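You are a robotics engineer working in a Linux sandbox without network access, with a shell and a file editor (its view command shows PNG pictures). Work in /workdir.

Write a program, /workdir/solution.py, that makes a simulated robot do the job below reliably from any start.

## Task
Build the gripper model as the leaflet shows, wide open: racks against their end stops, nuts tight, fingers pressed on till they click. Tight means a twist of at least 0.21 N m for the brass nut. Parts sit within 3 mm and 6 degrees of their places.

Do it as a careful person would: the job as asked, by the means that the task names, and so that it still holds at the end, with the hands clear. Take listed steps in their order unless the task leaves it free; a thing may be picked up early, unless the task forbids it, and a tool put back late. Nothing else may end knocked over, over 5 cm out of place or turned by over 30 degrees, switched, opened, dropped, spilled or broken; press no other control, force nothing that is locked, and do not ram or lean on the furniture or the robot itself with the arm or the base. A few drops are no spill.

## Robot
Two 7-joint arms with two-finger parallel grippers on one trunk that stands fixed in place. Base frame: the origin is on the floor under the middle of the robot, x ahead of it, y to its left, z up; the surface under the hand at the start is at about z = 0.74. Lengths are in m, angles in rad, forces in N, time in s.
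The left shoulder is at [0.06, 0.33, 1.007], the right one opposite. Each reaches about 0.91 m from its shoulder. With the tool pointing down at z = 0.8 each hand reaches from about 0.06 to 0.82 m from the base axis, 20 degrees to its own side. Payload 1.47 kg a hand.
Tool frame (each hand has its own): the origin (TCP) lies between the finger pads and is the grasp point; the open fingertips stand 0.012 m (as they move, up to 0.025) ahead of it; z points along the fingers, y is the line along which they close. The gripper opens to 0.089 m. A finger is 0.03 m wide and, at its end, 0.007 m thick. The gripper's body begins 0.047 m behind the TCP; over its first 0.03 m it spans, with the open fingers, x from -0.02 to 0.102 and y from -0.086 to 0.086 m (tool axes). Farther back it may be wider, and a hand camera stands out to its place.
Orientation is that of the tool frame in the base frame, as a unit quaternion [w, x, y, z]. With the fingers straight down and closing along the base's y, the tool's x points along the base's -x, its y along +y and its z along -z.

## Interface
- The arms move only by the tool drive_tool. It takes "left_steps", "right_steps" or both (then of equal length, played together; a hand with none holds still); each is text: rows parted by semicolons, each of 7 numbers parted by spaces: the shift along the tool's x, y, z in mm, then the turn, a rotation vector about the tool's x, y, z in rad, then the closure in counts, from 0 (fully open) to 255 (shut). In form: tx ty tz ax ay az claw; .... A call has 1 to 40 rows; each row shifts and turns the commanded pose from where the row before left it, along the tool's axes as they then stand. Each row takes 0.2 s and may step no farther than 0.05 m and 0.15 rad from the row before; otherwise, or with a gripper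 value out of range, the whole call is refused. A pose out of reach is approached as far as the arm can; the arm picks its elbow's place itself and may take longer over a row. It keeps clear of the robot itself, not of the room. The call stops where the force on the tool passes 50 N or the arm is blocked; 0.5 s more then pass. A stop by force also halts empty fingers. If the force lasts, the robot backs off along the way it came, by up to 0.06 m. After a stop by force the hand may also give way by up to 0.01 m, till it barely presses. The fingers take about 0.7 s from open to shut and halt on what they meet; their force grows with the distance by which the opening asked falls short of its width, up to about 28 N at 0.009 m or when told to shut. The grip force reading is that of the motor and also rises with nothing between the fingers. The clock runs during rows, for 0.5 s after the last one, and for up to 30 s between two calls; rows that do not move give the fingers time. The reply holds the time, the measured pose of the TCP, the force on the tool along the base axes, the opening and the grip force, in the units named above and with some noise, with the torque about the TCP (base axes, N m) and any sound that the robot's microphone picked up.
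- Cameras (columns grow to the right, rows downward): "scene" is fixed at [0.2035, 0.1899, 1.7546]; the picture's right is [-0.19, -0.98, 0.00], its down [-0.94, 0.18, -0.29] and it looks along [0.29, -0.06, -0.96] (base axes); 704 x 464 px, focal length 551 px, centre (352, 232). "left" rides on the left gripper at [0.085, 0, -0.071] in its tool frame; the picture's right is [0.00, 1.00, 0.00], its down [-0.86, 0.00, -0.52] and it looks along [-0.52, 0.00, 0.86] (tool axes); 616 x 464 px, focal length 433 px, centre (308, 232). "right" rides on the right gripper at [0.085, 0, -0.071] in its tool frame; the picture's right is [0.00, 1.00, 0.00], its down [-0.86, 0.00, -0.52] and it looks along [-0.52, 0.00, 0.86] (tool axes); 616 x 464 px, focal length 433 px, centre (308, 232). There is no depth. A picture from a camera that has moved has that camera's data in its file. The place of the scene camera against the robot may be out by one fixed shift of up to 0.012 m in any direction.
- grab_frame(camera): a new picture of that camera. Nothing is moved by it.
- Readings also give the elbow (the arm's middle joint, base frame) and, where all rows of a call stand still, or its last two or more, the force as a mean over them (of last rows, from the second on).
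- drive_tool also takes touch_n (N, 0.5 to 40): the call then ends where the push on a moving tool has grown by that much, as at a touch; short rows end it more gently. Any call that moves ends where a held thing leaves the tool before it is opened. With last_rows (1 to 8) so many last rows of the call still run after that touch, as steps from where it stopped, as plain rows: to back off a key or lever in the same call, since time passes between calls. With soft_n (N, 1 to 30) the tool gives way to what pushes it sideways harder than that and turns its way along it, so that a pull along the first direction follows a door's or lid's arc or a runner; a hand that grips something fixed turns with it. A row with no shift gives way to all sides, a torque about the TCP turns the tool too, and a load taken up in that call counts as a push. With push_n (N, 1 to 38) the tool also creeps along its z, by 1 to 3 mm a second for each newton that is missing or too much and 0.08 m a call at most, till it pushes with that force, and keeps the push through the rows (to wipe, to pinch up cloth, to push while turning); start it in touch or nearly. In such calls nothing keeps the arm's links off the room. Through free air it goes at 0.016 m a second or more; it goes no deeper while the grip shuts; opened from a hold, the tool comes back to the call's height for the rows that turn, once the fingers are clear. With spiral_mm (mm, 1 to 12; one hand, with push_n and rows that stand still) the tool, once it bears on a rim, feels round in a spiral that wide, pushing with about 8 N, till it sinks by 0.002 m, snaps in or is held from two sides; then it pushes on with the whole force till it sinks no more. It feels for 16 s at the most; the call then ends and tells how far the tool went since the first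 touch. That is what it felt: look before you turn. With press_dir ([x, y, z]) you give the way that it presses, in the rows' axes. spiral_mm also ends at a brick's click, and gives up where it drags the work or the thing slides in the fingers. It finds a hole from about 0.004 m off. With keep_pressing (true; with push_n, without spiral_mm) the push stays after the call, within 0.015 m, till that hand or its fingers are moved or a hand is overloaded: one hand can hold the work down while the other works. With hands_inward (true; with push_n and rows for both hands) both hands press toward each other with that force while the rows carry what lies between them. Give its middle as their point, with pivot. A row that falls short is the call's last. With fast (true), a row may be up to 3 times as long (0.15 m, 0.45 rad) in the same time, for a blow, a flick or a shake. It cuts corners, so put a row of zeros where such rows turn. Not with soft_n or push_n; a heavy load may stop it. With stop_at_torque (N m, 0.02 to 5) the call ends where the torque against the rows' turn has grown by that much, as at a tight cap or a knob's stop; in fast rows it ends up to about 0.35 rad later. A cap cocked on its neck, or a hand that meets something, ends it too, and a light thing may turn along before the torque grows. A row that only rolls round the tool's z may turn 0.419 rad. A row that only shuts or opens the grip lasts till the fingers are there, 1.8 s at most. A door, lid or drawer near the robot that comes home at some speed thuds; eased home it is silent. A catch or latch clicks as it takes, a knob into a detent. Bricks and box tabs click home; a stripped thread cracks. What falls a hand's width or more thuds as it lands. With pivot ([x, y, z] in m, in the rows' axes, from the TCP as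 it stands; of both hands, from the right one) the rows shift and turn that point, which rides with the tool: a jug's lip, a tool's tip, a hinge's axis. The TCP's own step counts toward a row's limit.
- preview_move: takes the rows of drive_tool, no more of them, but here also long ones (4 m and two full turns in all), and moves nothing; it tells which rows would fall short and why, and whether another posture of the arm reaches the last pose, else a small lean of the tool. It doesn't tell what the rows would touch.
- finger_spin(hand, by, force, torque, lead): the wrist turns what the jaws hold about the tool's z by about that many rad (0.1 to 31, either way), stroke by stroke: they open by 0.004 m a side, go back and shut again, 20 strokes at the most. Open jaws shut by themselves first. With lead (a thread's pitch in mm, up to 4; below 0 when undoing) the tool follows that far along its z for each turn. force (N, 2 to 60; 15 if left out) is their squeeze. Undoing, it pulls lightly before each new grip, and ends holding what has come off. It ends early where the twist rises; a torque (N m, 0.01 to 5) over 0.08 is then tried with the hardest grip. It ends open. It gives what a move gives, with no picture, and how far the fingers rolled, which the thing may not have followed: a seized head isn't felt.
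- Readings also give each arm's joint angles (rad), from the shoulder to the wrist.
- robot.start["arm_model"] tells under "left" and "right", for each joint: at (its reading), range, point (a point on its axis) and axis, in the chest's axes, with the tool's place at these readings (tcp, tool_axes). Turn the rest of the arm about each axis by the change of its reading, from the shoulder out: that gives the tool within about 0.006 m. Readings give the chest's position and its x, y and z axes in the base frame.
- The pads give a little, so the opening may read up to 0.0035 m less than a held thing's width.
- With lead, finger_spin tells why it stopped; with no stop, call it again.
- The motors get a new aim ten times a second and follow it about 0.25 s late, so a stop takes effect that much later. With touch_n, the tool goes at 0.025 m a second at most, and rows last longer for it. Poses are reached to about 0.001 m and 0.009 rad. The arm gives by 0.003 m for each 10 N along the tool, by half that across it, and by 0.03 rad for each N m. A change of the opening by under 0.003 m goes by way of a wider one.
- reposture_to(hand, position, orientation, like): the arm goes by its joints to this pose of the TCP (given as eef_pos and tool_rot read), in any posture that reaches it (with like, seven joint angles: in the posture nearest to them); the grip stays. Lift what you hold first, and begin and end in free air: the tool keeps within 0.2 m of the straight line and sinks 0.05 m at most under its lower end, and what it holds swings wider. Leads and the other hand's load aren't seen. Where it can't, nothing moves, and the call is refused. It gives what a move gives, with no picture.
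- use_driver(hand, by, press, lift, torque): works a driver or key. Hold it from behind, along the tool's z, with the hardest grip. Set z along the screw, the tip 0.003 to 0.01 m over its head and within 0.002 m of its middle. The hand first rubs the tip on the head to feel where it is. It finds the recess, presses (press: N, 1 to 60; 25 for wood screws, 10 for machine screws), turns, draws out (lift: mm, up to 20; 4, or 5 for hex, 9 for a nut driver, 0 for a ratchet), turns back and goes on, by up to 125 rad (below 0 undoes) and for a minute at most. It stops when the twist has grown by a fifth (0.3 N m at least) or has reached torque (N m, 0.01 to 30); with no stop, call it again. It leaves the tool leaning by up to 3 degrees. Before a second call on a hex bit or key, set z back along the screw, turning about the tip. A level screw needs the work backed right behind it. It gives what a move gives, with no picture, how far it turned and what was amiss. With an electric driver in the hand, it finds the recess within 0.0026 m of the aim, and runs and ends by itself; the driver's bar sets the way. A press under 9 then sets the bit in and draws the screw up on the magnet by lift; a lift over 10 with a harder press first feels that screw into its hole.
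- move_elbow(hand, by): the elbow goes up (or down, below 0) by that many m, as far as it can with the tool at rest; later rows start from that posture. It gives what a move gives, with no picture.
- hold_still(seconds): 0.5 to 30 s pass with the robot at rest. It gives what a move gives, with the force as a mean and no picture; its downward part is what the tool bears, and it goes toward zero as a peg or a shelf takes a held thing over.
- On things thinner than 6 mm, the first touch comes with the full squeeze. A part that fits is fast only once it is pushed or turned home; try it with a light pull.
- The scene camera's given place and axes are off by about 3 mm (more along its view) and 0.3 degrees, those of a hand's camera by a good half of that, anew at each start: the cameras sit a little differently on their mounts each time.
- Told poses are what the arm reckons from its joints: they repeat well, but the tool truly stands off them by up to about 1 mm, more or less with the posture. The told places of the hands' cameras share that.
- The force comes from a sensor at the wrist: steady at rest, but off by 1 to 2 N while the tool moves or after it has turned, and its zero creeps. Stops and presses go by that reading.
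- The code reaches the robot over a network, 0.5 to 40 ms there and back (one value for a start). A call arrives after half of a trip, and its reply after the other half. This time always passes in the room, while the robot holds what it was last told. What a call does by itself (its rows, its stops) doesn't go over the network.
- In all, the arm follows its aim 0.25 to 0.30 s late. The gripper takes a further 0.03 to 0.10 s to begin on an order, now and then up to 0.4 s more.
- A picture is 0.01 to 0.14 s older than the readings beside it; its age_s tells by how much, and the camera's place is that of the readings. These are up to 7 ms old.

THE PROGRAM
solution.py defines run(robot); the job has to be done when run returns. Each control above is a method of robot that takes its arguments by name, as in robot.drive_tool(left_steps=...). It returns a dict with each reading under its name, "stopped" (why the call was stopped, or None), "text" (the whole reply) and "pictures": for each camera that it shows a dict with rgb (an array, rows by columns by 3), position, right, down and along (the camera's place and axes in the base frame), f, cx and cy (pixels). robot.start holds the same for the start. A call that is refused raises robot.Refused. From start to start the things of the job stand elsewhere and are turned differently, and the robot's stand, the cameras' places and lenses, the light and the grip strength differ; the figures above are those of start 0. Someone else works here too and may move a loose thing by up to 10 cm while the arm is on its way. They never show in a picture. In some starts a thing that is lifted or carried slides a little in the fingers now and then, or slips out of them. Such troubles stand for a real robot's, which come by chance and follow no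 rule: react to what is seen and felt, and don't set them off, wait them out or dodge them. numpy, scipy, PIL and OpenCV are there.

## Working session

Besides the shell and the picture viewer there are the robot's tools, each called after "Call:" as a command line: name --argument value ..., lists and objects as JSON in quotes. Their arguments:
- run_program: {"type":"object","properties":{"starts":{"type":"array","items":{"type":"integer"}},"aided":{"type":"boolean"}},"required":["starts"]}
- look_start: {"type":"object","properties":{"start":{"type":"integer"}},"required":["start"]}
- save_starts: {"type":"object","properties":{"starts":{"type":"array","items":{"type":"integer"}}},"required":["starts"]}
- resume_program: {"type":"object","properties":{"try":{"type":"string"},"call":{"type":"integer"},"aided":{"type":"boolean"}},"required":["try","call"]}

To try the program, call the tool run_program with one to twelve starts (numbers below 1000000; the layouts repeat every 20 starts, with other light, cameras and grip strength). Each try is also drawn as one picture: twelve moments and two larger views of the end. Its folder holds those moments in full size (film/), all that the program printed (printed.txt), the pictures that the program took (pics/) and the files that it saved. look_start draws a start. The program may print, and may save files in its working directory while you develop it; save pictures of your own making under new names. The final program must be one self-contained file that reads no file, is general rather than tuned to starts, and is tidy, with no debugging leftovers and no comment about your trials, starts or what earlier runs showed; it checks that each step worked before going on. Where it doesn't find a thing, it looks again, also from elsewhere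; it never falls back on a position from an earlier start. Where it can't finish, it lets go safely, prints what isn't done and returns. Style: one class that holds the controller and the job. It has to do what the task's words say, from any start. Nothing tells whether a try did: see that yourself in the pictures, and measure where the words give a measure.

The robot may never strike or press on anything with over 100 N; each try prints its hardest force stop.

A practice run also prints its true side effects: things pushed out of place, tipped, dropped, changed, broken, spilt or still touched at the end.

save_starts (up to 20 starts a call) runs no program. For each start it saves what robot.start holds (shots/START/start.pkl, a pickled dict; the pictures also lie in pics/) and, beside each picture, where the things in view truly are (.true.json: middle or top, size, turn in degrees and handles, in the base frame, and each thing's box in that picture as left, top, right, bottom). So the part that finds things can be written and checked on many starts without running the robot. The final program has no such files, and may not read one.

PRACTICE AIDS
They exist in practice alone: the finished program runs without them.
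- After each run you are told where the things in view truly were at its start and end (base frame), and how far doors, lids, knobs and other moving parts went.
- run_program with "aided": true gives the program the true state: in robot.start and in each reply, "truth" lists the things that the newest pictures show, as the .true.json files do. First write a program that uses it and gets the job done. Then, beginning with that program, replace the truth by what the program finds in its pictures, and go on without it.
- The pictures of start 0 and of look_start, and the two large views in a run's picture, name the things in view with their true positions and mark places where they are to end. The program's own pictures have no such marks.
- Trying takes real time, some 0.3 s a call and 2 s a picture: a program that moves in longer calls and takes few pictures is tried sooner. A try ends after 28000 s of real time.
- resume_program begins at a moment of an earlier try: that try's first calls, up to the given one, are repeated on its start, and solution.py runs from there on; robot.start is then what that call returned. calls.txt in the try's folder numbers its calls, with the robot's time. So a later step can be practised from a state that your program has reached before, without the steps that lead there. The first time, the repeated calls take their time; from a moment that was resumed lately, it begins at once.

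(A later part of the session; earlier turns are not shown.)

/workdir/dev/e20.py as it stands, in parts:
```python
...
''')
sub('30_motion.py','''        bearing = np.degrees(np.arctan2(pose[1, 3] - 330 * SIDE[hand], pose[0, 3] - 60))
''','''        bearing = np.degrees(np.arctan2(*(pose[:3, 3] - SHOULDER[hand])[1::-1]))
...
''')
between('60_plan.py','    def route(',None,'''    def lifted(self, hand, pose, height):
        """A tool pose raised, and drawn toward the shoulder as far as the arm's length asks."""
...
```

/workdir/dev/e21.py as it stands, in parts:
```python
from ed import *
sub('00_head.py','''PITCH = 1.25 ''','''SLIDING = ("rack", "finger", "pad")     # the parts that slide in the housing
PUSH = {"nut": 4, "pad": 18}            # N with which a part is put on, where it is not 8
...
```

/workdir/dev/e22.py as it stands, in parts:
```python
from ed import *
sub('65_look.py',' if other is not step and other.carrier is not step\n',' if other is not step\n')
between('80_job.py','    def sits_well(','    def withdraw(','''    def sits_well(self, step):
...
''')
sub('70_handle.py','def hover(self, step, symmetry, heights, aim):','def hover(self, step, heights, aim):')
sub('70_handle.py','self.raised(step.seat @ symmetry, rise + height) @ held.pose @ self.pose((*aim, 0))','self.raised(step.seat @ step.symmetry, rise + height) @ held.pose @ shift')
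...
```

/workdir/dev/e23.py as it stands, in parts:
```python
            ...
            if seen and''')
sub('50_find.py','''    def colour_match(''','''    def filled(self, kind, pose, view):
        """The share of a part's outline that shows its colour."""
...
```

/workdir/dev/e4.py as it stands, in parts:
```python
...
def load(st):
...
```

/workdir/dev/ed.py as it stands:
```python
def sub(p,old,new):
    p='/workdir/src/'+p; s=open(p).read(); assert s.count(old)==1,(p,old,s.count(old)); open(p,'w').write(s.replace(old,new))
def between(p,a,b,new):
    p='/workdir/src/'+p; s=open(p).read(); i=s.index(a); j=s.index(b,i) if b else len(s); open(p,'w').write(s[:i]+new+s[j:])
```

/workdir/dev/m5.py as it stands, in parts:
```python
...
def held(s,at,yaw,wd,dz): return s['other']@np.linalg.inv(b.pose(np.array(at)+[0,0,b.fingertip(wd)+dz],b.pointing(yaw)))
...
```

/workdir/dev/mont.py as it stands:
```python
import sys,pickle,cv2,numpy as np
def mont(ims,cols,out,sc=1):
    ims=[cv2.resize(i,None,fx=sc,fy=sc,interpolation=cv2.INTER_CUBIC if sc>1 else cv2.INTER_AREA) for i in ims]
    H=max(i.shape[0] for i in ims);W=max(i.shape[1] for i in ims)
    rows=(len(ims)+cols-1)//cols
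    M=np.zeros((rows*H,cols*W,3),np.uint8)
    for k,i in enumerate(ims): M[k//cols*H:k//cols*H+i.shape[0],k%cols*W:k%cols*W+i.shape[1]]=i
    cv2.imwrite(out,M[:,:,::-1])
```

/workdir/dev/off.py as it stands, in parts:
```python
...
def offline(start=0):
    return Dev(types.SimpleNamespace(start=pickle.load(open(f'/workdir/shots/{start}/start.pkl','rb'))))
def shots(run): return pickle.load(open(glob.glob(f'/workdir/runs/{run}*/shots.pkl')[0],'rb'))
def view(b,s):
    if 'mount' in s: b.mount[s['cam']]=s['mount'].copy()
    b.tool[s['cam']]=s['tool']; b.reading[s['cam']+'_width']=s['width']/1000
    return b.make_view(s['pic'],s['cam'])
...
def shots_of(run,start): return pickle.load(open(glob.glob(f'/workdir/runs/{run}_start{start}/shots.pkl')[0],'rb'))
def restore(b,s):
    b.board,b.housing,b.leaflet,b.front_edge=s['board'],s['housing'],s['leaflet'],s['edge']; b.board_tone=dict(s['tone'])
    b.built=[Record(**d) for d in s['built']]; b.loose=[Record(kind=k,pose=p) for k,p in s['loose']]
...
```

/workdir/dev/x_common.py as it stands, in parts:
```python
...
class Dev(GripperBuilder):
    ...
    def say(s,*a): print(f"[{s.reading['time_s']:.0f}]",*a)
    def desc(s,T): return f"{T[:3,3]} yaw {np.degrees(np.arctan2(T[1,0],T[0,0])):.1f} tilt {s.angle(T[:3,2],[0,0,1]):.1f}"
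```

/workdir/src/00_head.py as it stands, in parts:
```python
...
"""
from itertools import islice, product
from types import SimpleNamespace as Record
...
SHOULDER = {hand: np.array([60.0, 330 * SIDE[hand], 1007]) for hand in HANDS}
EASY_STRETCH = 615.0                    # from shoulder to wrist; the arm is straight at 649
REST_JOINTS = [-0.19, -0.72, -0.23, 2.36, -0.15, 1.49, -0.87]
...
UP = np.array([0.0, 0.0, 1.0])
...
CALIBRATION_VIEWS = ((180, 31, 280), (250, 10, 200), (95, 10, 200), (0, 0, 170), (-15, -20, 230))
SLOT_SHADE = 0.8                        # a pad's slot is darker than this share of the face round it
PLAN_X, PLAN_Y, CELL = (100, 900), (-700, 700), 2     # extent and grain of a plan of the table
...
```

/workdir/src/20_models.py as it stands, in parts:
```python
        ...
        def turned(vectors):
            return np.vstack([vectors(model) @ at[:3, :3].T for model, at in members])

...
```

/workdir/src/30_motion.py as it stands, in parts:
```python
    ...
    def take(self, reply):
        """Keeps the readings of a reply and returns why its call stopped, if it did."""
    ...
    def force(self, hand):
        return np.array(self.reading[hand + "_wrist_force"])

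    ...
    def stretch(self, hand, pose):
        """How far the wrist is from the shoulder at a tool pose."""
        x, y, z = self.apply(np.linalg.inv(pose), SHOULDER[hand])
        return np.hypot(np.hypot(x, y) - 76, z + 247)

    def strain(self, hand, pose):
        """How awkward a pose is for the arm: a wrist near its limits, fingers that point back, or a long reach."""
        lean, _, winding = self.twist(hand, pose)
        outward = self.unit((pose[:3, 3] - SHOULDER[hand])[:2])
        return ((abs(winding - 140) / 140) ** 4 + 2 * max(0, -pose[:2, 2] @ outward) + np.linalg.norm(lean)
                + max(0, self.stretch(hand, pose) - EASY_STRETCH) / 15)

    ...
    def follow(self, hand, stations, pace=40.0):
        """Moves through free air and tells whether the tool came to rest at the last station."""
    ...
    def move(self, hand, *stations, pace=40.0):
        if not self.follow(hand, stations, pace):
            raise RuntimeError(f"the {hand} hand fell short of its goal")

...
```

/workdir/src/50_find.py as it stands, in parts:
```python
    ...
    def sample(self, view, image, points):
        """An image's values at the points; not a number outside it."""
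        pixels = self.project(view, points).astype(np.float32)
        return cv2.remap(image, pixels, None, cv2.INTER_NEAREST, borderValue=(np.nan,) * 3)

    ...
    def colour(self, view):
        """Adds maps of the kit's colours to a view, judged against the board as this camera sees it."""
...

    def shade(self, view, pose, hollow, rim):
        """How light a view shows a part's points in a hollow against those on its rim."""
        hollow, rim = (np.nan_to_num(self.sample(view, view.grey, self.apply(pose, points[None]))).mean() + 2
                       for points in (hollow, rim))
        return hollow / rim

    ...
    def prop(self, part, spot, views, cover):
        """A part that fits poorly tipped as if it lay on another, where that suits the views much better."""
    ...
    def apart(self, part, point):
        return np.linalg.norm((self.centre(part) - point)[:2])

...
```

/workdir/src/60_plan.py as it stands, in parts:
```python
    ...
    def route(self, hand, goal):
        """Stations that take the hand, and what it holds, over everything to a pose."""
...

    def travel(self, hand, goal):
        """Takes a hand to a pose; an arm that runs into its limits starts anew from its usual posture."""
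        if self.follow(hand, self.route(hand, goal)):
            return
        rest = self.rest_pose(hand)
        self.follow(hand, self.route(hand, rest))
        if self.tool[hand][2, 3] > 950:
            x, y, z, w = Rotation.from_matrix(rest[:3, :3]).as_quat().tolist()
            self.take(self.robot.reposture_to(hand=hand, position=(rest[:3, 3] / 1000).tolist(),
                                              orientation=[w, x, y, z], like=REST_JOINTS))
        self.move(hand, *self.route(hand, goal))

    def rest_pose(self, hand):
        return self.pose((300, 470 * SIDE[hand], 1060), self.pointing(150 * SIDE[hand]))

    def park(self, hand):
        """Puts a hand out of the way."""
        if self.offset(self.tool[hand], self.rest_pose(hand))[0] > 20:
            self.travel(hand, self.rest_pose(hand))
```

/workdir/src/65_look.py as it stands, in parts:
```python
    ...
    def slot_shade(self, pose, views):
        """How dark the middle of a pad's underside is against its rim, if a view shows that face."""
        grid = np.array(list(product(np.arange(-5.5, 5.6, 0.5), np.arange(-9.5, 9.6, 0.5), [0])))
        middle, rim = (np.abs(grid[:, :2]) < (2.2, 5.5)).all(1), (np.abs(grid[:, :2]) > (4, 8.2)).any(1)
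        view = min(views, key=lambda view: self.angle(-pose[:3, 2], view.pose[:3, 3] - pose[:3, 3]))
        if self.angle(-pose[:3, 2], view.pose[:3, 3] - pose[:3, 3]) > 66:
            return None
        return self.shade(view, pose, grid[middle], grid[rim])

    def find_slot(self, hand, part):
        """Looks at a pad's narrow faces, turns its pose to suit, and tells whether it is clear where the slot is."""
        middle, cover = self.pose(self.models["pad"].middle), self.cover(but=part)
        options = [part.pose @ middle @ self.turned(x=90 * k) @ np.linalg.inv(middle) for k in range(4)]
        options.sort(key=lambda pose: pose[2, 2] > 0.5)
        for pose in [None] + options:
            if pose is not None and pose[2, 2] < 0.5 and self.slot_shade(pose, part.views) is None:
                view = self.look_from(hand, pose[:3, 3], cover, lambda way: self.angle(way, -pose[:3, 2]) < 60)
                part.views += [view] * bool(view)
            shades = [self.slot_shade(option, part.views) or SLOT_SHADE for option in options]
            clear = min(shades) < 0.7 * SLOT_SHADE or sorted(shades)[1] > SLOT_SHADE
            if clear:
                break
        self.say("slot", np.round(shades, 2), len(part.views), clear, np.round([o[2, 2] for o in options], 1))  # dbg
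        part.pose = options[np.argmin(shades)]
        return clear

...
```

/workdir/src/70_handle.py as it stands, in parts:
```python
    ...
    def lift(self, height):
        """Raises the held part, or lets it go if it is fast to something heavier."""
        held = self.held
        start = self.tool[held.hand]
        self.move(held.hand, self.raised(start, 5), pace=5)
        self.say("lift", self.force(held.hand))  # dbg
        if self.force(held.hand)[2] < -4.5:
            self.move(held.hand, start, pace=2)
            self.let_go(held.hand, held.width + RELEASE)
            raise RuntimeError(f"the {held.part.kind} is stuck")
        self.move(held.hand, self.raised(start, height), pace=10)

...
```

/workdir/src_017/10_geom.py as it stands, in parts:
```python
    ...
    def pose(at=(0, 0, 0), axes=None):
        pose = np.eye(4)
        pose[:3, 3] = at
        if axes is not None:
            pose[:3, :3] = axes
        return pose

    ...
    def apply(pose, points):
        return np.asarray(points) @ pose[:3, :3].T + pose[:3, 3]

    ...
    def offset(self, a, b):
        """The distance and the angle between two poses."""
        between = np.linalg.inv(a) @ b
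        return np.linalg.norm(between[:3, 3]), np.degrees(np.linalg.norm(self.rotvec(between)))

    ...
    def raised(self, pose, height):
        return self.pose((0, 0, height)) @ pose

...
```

```bash
cd /workdir/dev; cat > q4.py <<'E'
from off import *
for run,st,t0,t1 in (('023',66,1140,1330),('023',69,880,1040)):
    for s in shots_of(run,st):
        if t0<s['time']<t1:
            print(st,int(s['time']),s['tag'],[(np.round(np.array(t['centre'])*1000).tolist(),t.get('yaw'),t.get('tilt')) for t in s['truth'] if t['name']=='finger pad' and abs(t['centre'][2]-.869)>.002])
E
python3 q4.py
```

```text
66 1143 inspect pad [([429.0, -211.0, 759.0], 140.0, 90)]
66 1148 inspect pad [([429.0, -211.0, 759.0], 140.0, 90)]
66 1158 find_slot pad [([429.0, -211.0, 759.0], 140.0, 90)]
66 1171 pick pad [([429.0, -211.0, 759.0], 140.0, 90)]
66 1182 set_down pad [([428.0, -210.0, 784.0], -121.0, 0)]
66 1193 inspect pad [([428.0, -210.0, 763.0], -120.0, 0)]
66 1198 inspect pad [([428.0, -210.0, 763.0], -120.0, 0)]
66 1208 find_slot pad [([428.0, -210.0, 763.0], -120.0, 0)]
66 1218 find_slot pad [([428.0, -210.0, 763.0], -120.0, 0)]
66 1227 pick pad [([428.0, -210.0, 763.0], -120.0, 0)]
66 1238 set_down pad [([428.0, -211.0, 785.0], -42.0, 90)]
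66 1250 inspect pad [([429.0, -211.0, 763.0], -42.0, 90)]
66 1255 inspect pad [([429.0, -211.0, 763.0], -42.0, 90)]
66 1262 find_slot pad [([429.0, -211.0, 763.0], -42.0, 90)]
66 1270 pick pad [([429.0, -211.0, 763.0], -42.0, 90)]
66 1281 set_down pad [([428.0, -209.0, 785.0], 19.0, 2)]
66 1295 inspect pad [([428.0, -208.0, 763.0], 19.0, 0)]
66 1300 inspect pad [([428.0, -208.0, 763.0], 19.0, 0)]
66 1307 find_slot pad [([428.0, -208.0, 763.0], 19.0, 0)]
66 1317 find_slot pad [([428.0, -208.0, 763.0], 19.0, 0)]
69 882 sits_well pad [([322.0, -23.0, 751.0], -109.0, 90)]
69 886 inspect pad [([322.0, -23.0, 751.0], -109.0, 90)]
69 891 inspect pad [([322.0, -23.0, 751.0], -109.0, 90)]
69 897 find_slot pad [([322.0, -23.0, 751.0], -109.0, 90)]
69 908 pick pad [([322.0, -23.0, 751.0], -109.0, 90)]
69 919 set_down pad [([410.0, -160.0, 785.0], 162.0, 0)]
69 931 inspect pad [([411.0, -160.0, 763.0], 162.0, 0)]
69 936 inspect pad [([411.0, -160.0, 763.0], 162.0, 0)]
69 941 find_slot pad [([411.0, -160.0, 763.0], 162.0, 0)]
69 948 find_slot pad [([411.0, -160.0, 763.0], 162.0, 0)]
69 956 pick pad [([411.0, -160.0, 763.0], 162.0, 0)]
69 966 set_down pad [([410.0, -159.0, 785.0], 162.0, 90)]
69 978 inspect pad [([411.0, -160.0, 763.0], 162.0, 90)]
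69 983 inspect pad [([411.0, -160.0, 763.0], 162.0, 90)]
69 989 find_slot pad [([411.0, -160.0, 763.0], 162.0, 90)]
69 997 pick pad [([411.0, -160.0, 763.0], 162.0, 90)]
69 1008 set_down pad [([427.0, -162.0, 787.0], -141.0, 1)]
69 1019 inspect pad [([425.0, -161.0, 763.0], -141.0, 0)]
69 1024 inspect pad [([425.0, -161.0, 763.0], -141.0, 0)]
69 1027 find_slot pad [([425.0, -161.0, 763.0], -141.0, 0)]
69 1032 find_slot pad [([425.0, -161.0, 763.0], -141.0, 0)]
69 1036 pick pad [([425.0, -161.0, 763.0], -141.0, 0)]
```

```bash
cd /workdir/dev; cat > q5.py <<'E'
from off import *
b=offline()
def med(view,pose,hollow,rim):
    h,r=(np.median(np.nan_to_num(b.sample(view,view.grey,b.apply(pose,p[None]))))+2 for p in (hollow,rim)); return h/r
mean=b.shade
for d in sys.argv[1:]:
    S=pickle.load(open(d+'/shots.pkl','rb')); i=0
    while i<len(S)-2:
        s,s2=S[i],S[i+1]
        if not(s['tag']=='inspect pad'==s2['tag'] and S[i+2]['tag']=='find_slot pad'): i+=1; continue
        j=i+2
        while S[j]['tag']=='find_slot pad': j+=1
        G=S[i:j]; restore(b,S[i+2]); i=j; b.held=None
        vs=[b.colour(view(b,x)) for x in G]
        P=[p for p in b.loose if p.kind=='pad'][0]
        T=[t for t in G[-1]['truth'] or [] if t['name']=='finger pad' and b.apart(P,np.array(t['centre'])*1000)<10]
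        m=b.pose(b.models['pad'].middle); opts=[P.pose@m@b.turned(x=90*k)@np.linalg.inv(m) for k in range(4)]
        out=[]
        for f in (mean,med):
            b.shade=f; out.append([round(float(b.slot_shade(o,vs) or -1),2) for o in opts])
        print(d[-10:],int(s['time']),T and T[0]['tilt'],[round(o[2,2]) for o in opts],*out,flush=True)
E
(python3 q5.py ../runs/023* ../runs/016* > /tmp/q2a.txt &  python3 q5.py ../runs/022* ../runs/017* > /tmp/q2b.txt; wait); cat /tmp/q2a.txt /tmp/q2b.txt | cut -c1-230
```

```text
23_start66 943 0 [1, 0, -1, 0] [-1.0, 0.99, 1.02, 1.04] [-1.0, 0.99, 1.02, 1.04]
23_start66 988 0 [0, -1, 0, 1] [1.06, 0.98, 0.68, -1.0] [1.04, 0.99, 0.9, -1.0]
23_start66 1071 90 [0, 0, 0, 0] [0.93, 0.89, 0.9, -1.0] [0.96, 0.91, 0.87, -1.0]
23_start66 1143 90 [0, 0, 0, 0] [0.43, -1.0, -1.0, -1.0] [0.46, -1.0, -1.0, -1.0]
23_start66 1193 0 [1, 0, -1, 0] [-1.0, 0.63, 0.99, 1.01] [-1.0, 0.73, 0.98, 1.0]
23_start66 1250 90 [0, -1, 0, 1] [0.21, 1.0, -1.0, -1.0] [0.19, 1.0, -1.0, -1.0]
23_start66 1295 0 [-1, 0, 1, 0] [1.0, 1.05, -1.0, 0.91] [1.0, 1.02, -1.0, 0.99]
23_start69 842 0 [1, 0, -1, 0] [-1.0, 0.96, 0.99, 1.0] [-1.0, 1.02, 0.99, 1.01]
23_start69 886 90 [-1, 0, 1, 0] [1.02, 0.31, -1.0, -1.0] [1.01, 0.29, -1.0, -1.0]
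23_start69 931 0 [1, 0, -1, 0] [-1.0, 1.06, 1.0, 0.79] [-1.0, 1.01, 1.0, 0.99]
23_start69 978 90 [0, -1, 0, 1] [0.26, 1.01, -1.0, -1.0] [0.23, 1.01, -1.0, -1.0]
23_start69 1019 0 [0, -1, 0, 1] [1.04, 1.02, 1.08, -1.0] [1.02, 1.01, 1.06, -1.0]
23_start75 894 0 [1, 0, -1, 0] [-1.0, 1.04, 1.01, 1.02] [-1.0, 1.05, 1.0, 1.0]
23_start75 944 0 [1, 0, -1, 0] [-1.0, 1.03, 1.0, 0.96] [-1.0, 1.0, 1.0, 0.98]
23_start76 916 0 [1, 0, -1, 0] [-1.0, 1.02, 0.99, 1.04] [-1.0, 1.01, 0.99, 1.03]
23_start76 974 0 [0, -1, 0, 1] [0.95, 1.0, 0.44, -1.0] [0.97, 1.01, 0.71, -1.0]
23_start76 1025 0 [1, 0, -1, 0] [-1.0, 1.07, 1.01, 1.07] [-1.0, 1.0, 1.02, 1.01]
16_start43 1232 0 [1, 0, -1, 0] [-1.0, 1.01, 1.01, 0.97] [-1.0, 1.0, 1.01, 0.97]
16_start43 1287 90 [0, 0, 0, 0] [0.93, -1.0, 1.07, 1.04] [0.9, -1.0, 1.03, 1.04]
16_start43 1372 90 [0, 0, 0, 0] [0.3, -1.0, -1.0, -1.0] [0.27, -1.0, -1.0, -1.0]
16_start43 1416 0 [1, 0, -1, 0] [-1.0, 1.09, 0.96, 1.07] [-1.0, 1.01, 0.97, 1.03]
16_start45 914 0 [1, 0, -1, 0] [-1.0, 1.1, 1.0, 1.08] [-1.0, 1.03, 1.0, 1.02]
16_start45 972 0 [1, 0, -1, 0] [-1.0, 1.09, 0.99, 0.92] [-1.0, 1.02, 0.99, 0.95]
16_start50 916 0 [1, 0, -1, 0] [-1.0, 1.02, 1.0, 0.99] [-1.0, 1.02, 1.0, 0.98]
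16_start50 980 0 [1, 0, -1, 0] [-1.0, 1.04, 1.0, 0.98] [-1.0, 1.03, 1.01, 1.01]
16_start53 911 0 [1, 0, -1, 0] [-1.0, 1.04, 0.99, 1.09] [-1.0, 1.0, 0.99, 1.04]
16_start53 986 90 [0, 0, 0, 0] [0.44, -1.0, -1.0, -1.0] [0.42, -1.0, -1.0, -1.0]
16_start53 1028 0 [1, 0, -1, 0] [-1.0, 1.01, 1.0, 1.08] [-1.0, 1.01, 1.0, 1.04]
22_start62 1008 0 [0, -1, 0, 1] [1.02, 1.0, 0.98, -1.0] [0.99, 1.0, 0.97, -1.0]
22_start62 1065 0 [1, 0, -1, 0] [-1.0, 1.06, 1.01, 1.06] [-1.0, 1.02, 1.01, 1.01]
22_start64 865 0 [1, 0, -1, 0] [-1.0, 1.04, 1.0, 1.09] [-1.0, 1.01, 0.99, 1.04]
22_start64 913 0 [1, 0, -1, 0] [-1.0, 1.05, 0.99, 0.82] [-1.0, 1.02, 0.99, 0.94]
22_start64 978 0 [1, 0, -1, 0] [-1.0, 1.03, 1.01, 1.03] [-1.0, 1.01, 1.0, 0.98]
22_start72 932 0 [1, 0, -1, 0] [-1.0, 1.05, 1.0, 1.04] [-1.0, 1.02, 1.01, 1.02]
22_start72 988 0 [1, 0, -1, 0] [-1.0, 0.94, 1.0, 1.03] [-1.0, 1.0, 1.0, 1.02]
22_start81 1496 0 [1, 0, -1, 0] [-1.0, 0.99, 1.01, 1.05] [-1.0, 1.02, 1.01, 1.0]
22_start81 1555 90 [0, -1, 0, 1] [1.04, 1.02, 0.29, -1.0] [1.01, 1.02, 0.28, -1.0]
22_start81 1601 0 [1, 0, -1, 0] [-1.0, 1.08, 1.01, 1.03] [-1.0, 1.03, 1.01, 0.97]
22_start81 1668 0 [1, 0, -1, 0] [-1.0, 1.05, 0.98, 1.1] [-1.0, 1.03, 0.98, 1.04]
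17_start60 1753 0 [0, -1, 0, 1] [0.95, 1.01, 1.0, -1.0] [0.97, 1.0, 1.0, -1.0]
17_start60 1799 90 [0, 0, 0, 0] [0.95, 0.12, -1.0, -1.0] [1.02, 0.26, -1.0, -1.0]
17_start60 1849 0 [1, 0, -1, 0] [-1.0, 0.92, 1.0, 1.07] [-1.0, 0.99, 1.0, 1.02]
17_start61 1012 0 [1, 0, -1, 0] [-1.0, 1.07, 1.01, 1.09] [-1.0, 1.0, 1.0, 1.05]
17_start61 1142 0 [1, 0, -1, 0] [-1.0, 1.01, 1.0, 1.05] [-1.0, 1.01, 1.0, 1.02]
17_start61 1288 0 [0, -1, 0, 1] [0.69, 1.01, 0.99, -1.0] [0.92, 1.01, 0.97, -1.0]
17_start61 1337 90 [0, -1, 0, 1] [0.22, 1.02, -1.0, -1.0] [0.2, 1.0, -1.0, -1.0]
17_start61 1426 90 [-1, 0, 1, 0] [1.02, 0.22, -1.0, 1.0] [1.01, 0.2, -1.0, 1.0]
17_start61 1464 0 [1, 0, -1, 0] [-1.0, 1.08, 1.0, 1.05] [-1.0, 1.04, 1.0, 1.01]
17_start61 1597 0 [1, 0, -1, 0] [-1.0, 0.92, 0.99, 1.11] [-1.0, 0.97, 0.99, 1.07]
17_start61 1725 0 [0, -1, 0, 1] [0.96, 1.01, 1.05, -1.0] [0.99, 1.01, 1.0, -1.0]
17_start61 1865 0 [0, -1, 0, 1] [1.1, 0.99, 1.05, -1.0] [1.04, 0.99, 1.02, -1.0]
17_start61 1998 0 [1, 0, -1, 0] [-1.0, 0.97, 0.99, 1.13] [-1.0, 1.01, 0.99, 1.08]
17_start67 808 0 [1, 0, -1, 0] [-1.0, 1.2, 1.01, 1.06] [-1.0, 1.0, 1.0, 0.99]
17_start67 862 0 [0, -1, 0, 1] [1.06, 1.01, 1.05, -1.0] [1.04, 1.01, 1.02, -1.0]
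17_start68 956 0 [1, 0, -1, 0] [-1.0, 1.03, 1.01, 1.09] [-1.0, 1.01, 1.01, 1.04]
17_start68 1015 0 [1, 0, -1, 0] [-1.0, 1.03, 1.01, 1.0] [-1.0, 1.0, 1.01, 0.98]
17_start78 1162 0 [1, 0, -1, 0] [-1.0, 1.1, 1.01, 1.09] [-1.0, 1.07, 1.01, 1.02]
17_start78 1234 90 [0, -1, 0, 1] [0.24, 1.01, -1.0, -1.0] [0.19, 1.01, -1.0, -1.0]
17_start78 1279 0 [1, 0, -1, 0] [-1.0, 1.05, 0.99, 1.08] [-1.0, 1.0, 1.0, 1.02]
```

```bash
cd /workdir/dev; python3 - <<'E'
from ed import *
sub('50_find.py','''    def shade(self, view, pose, hollow, rim):''','''    def shade(self, view, pose, hollow, rim, average=np.mean):''')
sub('50_find.py','''(np.nan_to_num(self.sample(view, view.grey, self.apply(pose, points[None]))).mean() + 2''','''(average(np.nan_to_num(self.sample(view, view.grey, self.apply(pose, points[None])))) + 2''')
sub('65_look.py','grid[middle], grid[rim])','grid[middle], grid[rim], np.median)')
sub('65_look.py','min(shades) < 0.7 * SLOT_SHADE','min(shades) < 0.9 * SLOT_SHADE')
sub('00_head.py','SLOT_SHADE = 0.8 ','SLOT_SHADE = 0.6 ')
sub('70_handle.py','''        start = self.tool[held.hand]
        self.move(held.hand, self.raised(start, 5), pace=5)
''','''        start, borne = self.tool[held.hand], min(self.force(held.hand)[2], 0)
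        self.move(held.hand, self.raised(start, 5), pace=5)
''')
sub('70_handle.py','[2] < -4.5:','[2] < borne - 4.5:')
sub('30_motion.py','''a wrist near its limits, fingers that point back, or a long reach."""''','''a wrist near its limits, fingers that point back, a long or short reach."""''')
sub('30_motion.py','''        return ((abs(winding - 140) / 140) ** 4 + 2 * max(0, -pose[:2, 2] @ outward) + np.linalg.norm(lean)
                + max(0, self.stretch(hand, pose) - EASY_STRETCH) / 15)''','''        stretch = self.stretch(hand, pose)
        return ((abs(winding - 140) / 140) ** 4 + 2 * max(0, -pose[:2, 2] @ outward) + np.linalg.norm(lean)
                + max(0, (stretch - EASY_STRETCH) / 15, (200 - stretch) / 50))''')
between('60_plan.py','    def travel(self','    def rest_pose','''    def travel(self, hand, goal):
        """Takes a hand to a pose; an arm that runs into its limits starts anew from its usual posture."""
        if not self.follow(hand, self.route(hand, goal)):
            self.follow(hand, self.route(hand, self.rest_pose(hand)))
            self.unwind(hand)
            self.move(hand, *self.route(hand, goal))

    def reposture(self, hand, pose):
        """Takes the arm by its joints to a pose in about its usual posture, and tells whether there was a way."""
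        x, y, z, w = Rotation.from_matrix(pose[:3, :3]).as_quat().tolist()
        try:
            self.take(self.robot.reposture_to(hand=hand, position=(pose[:3, 3] / 1000).tolist(),
                                              orientation=[w, x, y, z], like=REST_JOINTS))
        except self.robot.Refused:
            return False
        return True

    def unwind(self, hand):
        """Brings a raised arm to rest in its usual posture, by way of a straight wrist if that is bent backward."""
        tool = self.tool[hand]
        if tool[2, 3] > 950 and not self.reposture(hand, self.rest_pose(hand)):
            wrist = self.pose(self.apply(tool, -WRIST * UP))
            swing = self.pose(axes=self.swing(tool[:3, 2], wrist[:3, 3] - 1000 * np.array(self.reading[hand + "_elbow"])))
            self.follow(hand, [wrist @ swing @ np.linalg.inv(wrist) @ tool])
            self.reposture(hand, self.rest_pose(hand))

''')
sub('30_motion.py','z + 247)','z + WRIST)')
sub('00_head.py','EASY_STRETCH =','WRIST = 247.0                           # how far the wrist is behind the TCP\nEASY_STRETCH =')
E
cat > x_flip.py <<'E'
def run(robot):
    b=Dev(robot); h='left'
    J=lambda t: b.say(t,b.desc(b.tool[h]),b.reading[h+'_joint angles'],b.reading[h+'_elbow'],b.force(h))
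    b.move(h,b.rest_pose(h)); J('rest')
    def rp(pose,like):
        x,y,z,w=Rotation.from_matrix(pose[:3,:3]).as_quat().tolist()
        try: b.take(robot.reposture_to(hand=h,position=(pose[:3,3]/1000).tolist(),orientation=[w,x,y,z],like=like)); return True
        except robot.Refused as e: print('refused',e); return False
    FL=[1.251,0.422,-2.149,1.97,-2.791,-1.419,1.62]
    if not rp(b.rest_pose(h),FL):
        tool=b.tool[h]; wrist=b.pose(b.apply(tool,-WRIST*UP))
        swing=b.pose(axes=b.swing(tool[:3,2],wrist[:3,3]-1000*np.array(b.reading[h+'_elbow'])))
        print(b.follow(h,[wrist@swing@np.linalg.inv(wrist)@tool])); J('straight')
        rp(b.tool[h],FL); J('flip there')
        rp(b.rest_pose(h),FL)
    J('flipped')
    f=b.follow
    def fo(*a,**k):
        r=f(*a,**k); J('followed %s'%r); return r
    b.follow=fo
    b.unwind(h); J('unwound')
E
cd ..; python3 dev/build.py dev/x_common.py dev/x_flip.py
```

```text
(no output)
```

Call:
run_program --starts '[66]' --aided true

```text
start 66: the program ran to its end; ended at 22 s after 3 calls; force stops 0; side effects: none; picture: runs/024_start66/film.png
truly, at the start (base frame, m): gripper housing middle [0.423, 0.028, 0.791], turned -94.0 degrees; thrust ring middle [0.42, 0.18, 0.756], turned -16.0 degrees; pinion middle [0.297, -0.234, 0.76], turned 129.0 degrees; cover plate middle [0.304, 0.244, 0.756], turned -178.0 degrees; guide bar middle [0.522, 0.277, 0.76], turned 70.0 degrees; gear rack middle [0.438, 0.26, 0.77], turned -88.0 degrees; finger pad middle [0.486, 0.155, 0.763], turned -152.0 degrees; guide bar middle [0.262, -0.106, 0.76], turned 156.0 degrees; gear rack middle [0.461, -0.132, 0.77], turned 165.0 degrees; finger pad middle [0.238, 0.076, 0.751], turned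 -30.0 degrees; brass nut middle [0.285, 0.334, 0.759], turned 14.0 degrees; gripper finger middle [0.368, 0.388, 0.772], turned -102.0 degrees; brass nut middle [0.228, -0.227, 0.747], turned -138.0 degrees; gripper finger middle [0.361, -0.26, 0.777], turned 177.0 degrees; gripper kit board middle [0.4, 0.05, 0.746], turned -90.0 degrees; gripper leaflet middle [0.693, 0.044, 0.873], turned -93.0 degrees
truly, at the end (base frame, m): gripper housing middle [0.423, 0.028, 0.791], turned -94.0 degrees; thrust ring middle [0.42, 0.18, 0.756], turned -16.0 degrees; pinion middle [0.297, -0.234, 0.76], turned 129.0 degrees; cover plate middle [0.304, 0.244, 0.756], turned -178.0 degrees; guide bar middle [0.522, 0.277, 0.76], turned 70.0 degrees; gear rack middle [0.438, 0.26, 0.77], turned -88.0 degrees; finger pad middle [0.486, 0.155, 0.763], turned -152.0 degrees; guide bar middle [0.262, -0.106, 0.76], turned 156.0 degrees; gear rack middle [0.461, -0.132, 0.77], turned 165.0 degrees; finger pad middle [0.238, 0.076, 0.751], turned -30.0 degrees; brass nut middle [0.285, 0.334, 0.759], turned 14.0 degrees; gripper finger middle [0.368, 0.388, 0.772], turned -102.0 degrees; brass nut middle [0.228, -0.227, 0.747], turned -138.0 degrees; gripper finger middle [0.361, -0.26, 0.777], turned 177.0 degrees; gripper kit board middle [0.4, 0.05, 0.746], turned -90.0 degrees; gripper leaflet middle [0.693, 0.044, 0.873], turned -93.0 degrees
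[8] rest [ 300.   470.4 1059.6] yaw -30.0 tilt 179.7 [0.068, -0.771, -0.401, 2.358, -0.272, 1.518, -0.737] [-0.108, 0.3619, 1.251] [ 7.4  2.5 -3.7]
[16] flipped [ 299.6  469.9 1059.8] yaw -30.1 tilt 180.0 [1.171, 0.489, -2.142, 1.988, -2.733, -1.445, 1.534] [0.144, 0.2441, 1.2791] [ 7.3  2.6 -3.6]
[22] unwound [ 300.2  470.  1060.2] yaw -30.0 tilt 179.9 [-0.182, -0.717, -0.239, 2.365, -0.155, 1.482, -0.873] [-0.0941, 0.3141, 1.2611] [ 7.5  2.7 -3.3]
```

```bash
cd /workdir/dev; python3 - <<'E'
from ed import *
between('60_plan.py','    def travel(self','    def rest_pose','''    def travel(self, hand, goal):
        """Takes a hand to a pose; an arm that runs into its limits starts anew from its usual posture."""
        if not self.follow(hand, self.route(hand, goal)):
            self.follow(hand, self.route(hand, self.rest_pose(hand)))
            self.reposture(hand)
            self.move(hand, *self.route(hand, goal))

    def reposture(self, hand):
        """Takes a raised arm by its joints to its usual posture at rest, if there is a way."""
        rest = self.rest_pose(hand)
        x, y, z, w = Rotation.from_matrix(rest[:3, :3]).as_quat().tolist()
        with suppress(self.robot.Refused):
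            if self.tool[hand][2, 3] > 950:
                self.take(self.robot.reposture_to(hand=hand, position=(rest[:3, 3] / 1000).tolist(),
                                                  orientation=[w, x, y, z], like=REST_JOINTS))

''')
sub('60_plan.py','''        """Puts a hand out of the way."""
        if self.offset(self.tool[hand], self.rest_pose(hand))[0] > 20:
            self.travel(hand, self.rest_pose(hand))
''','''        """Puts a hand out of the way, and rights a wrist that has come to bend backward."""
        if self.offset(self.tool[hand], self.rest_pose(hand))[0] > 20:
            self.travel(hand, self.rest_pose(hand))
            if self.reading[hand + "_joint angles"][5] < 0:
                self.reposture(hand)
''')
sub('00_head.py','from itertools import','from contextlib import suppress\nfrom itertools import')
E
cd ..; python3 dev/build.py dev/x_common.py dev/x_full.py
```

```text
(no output)
```

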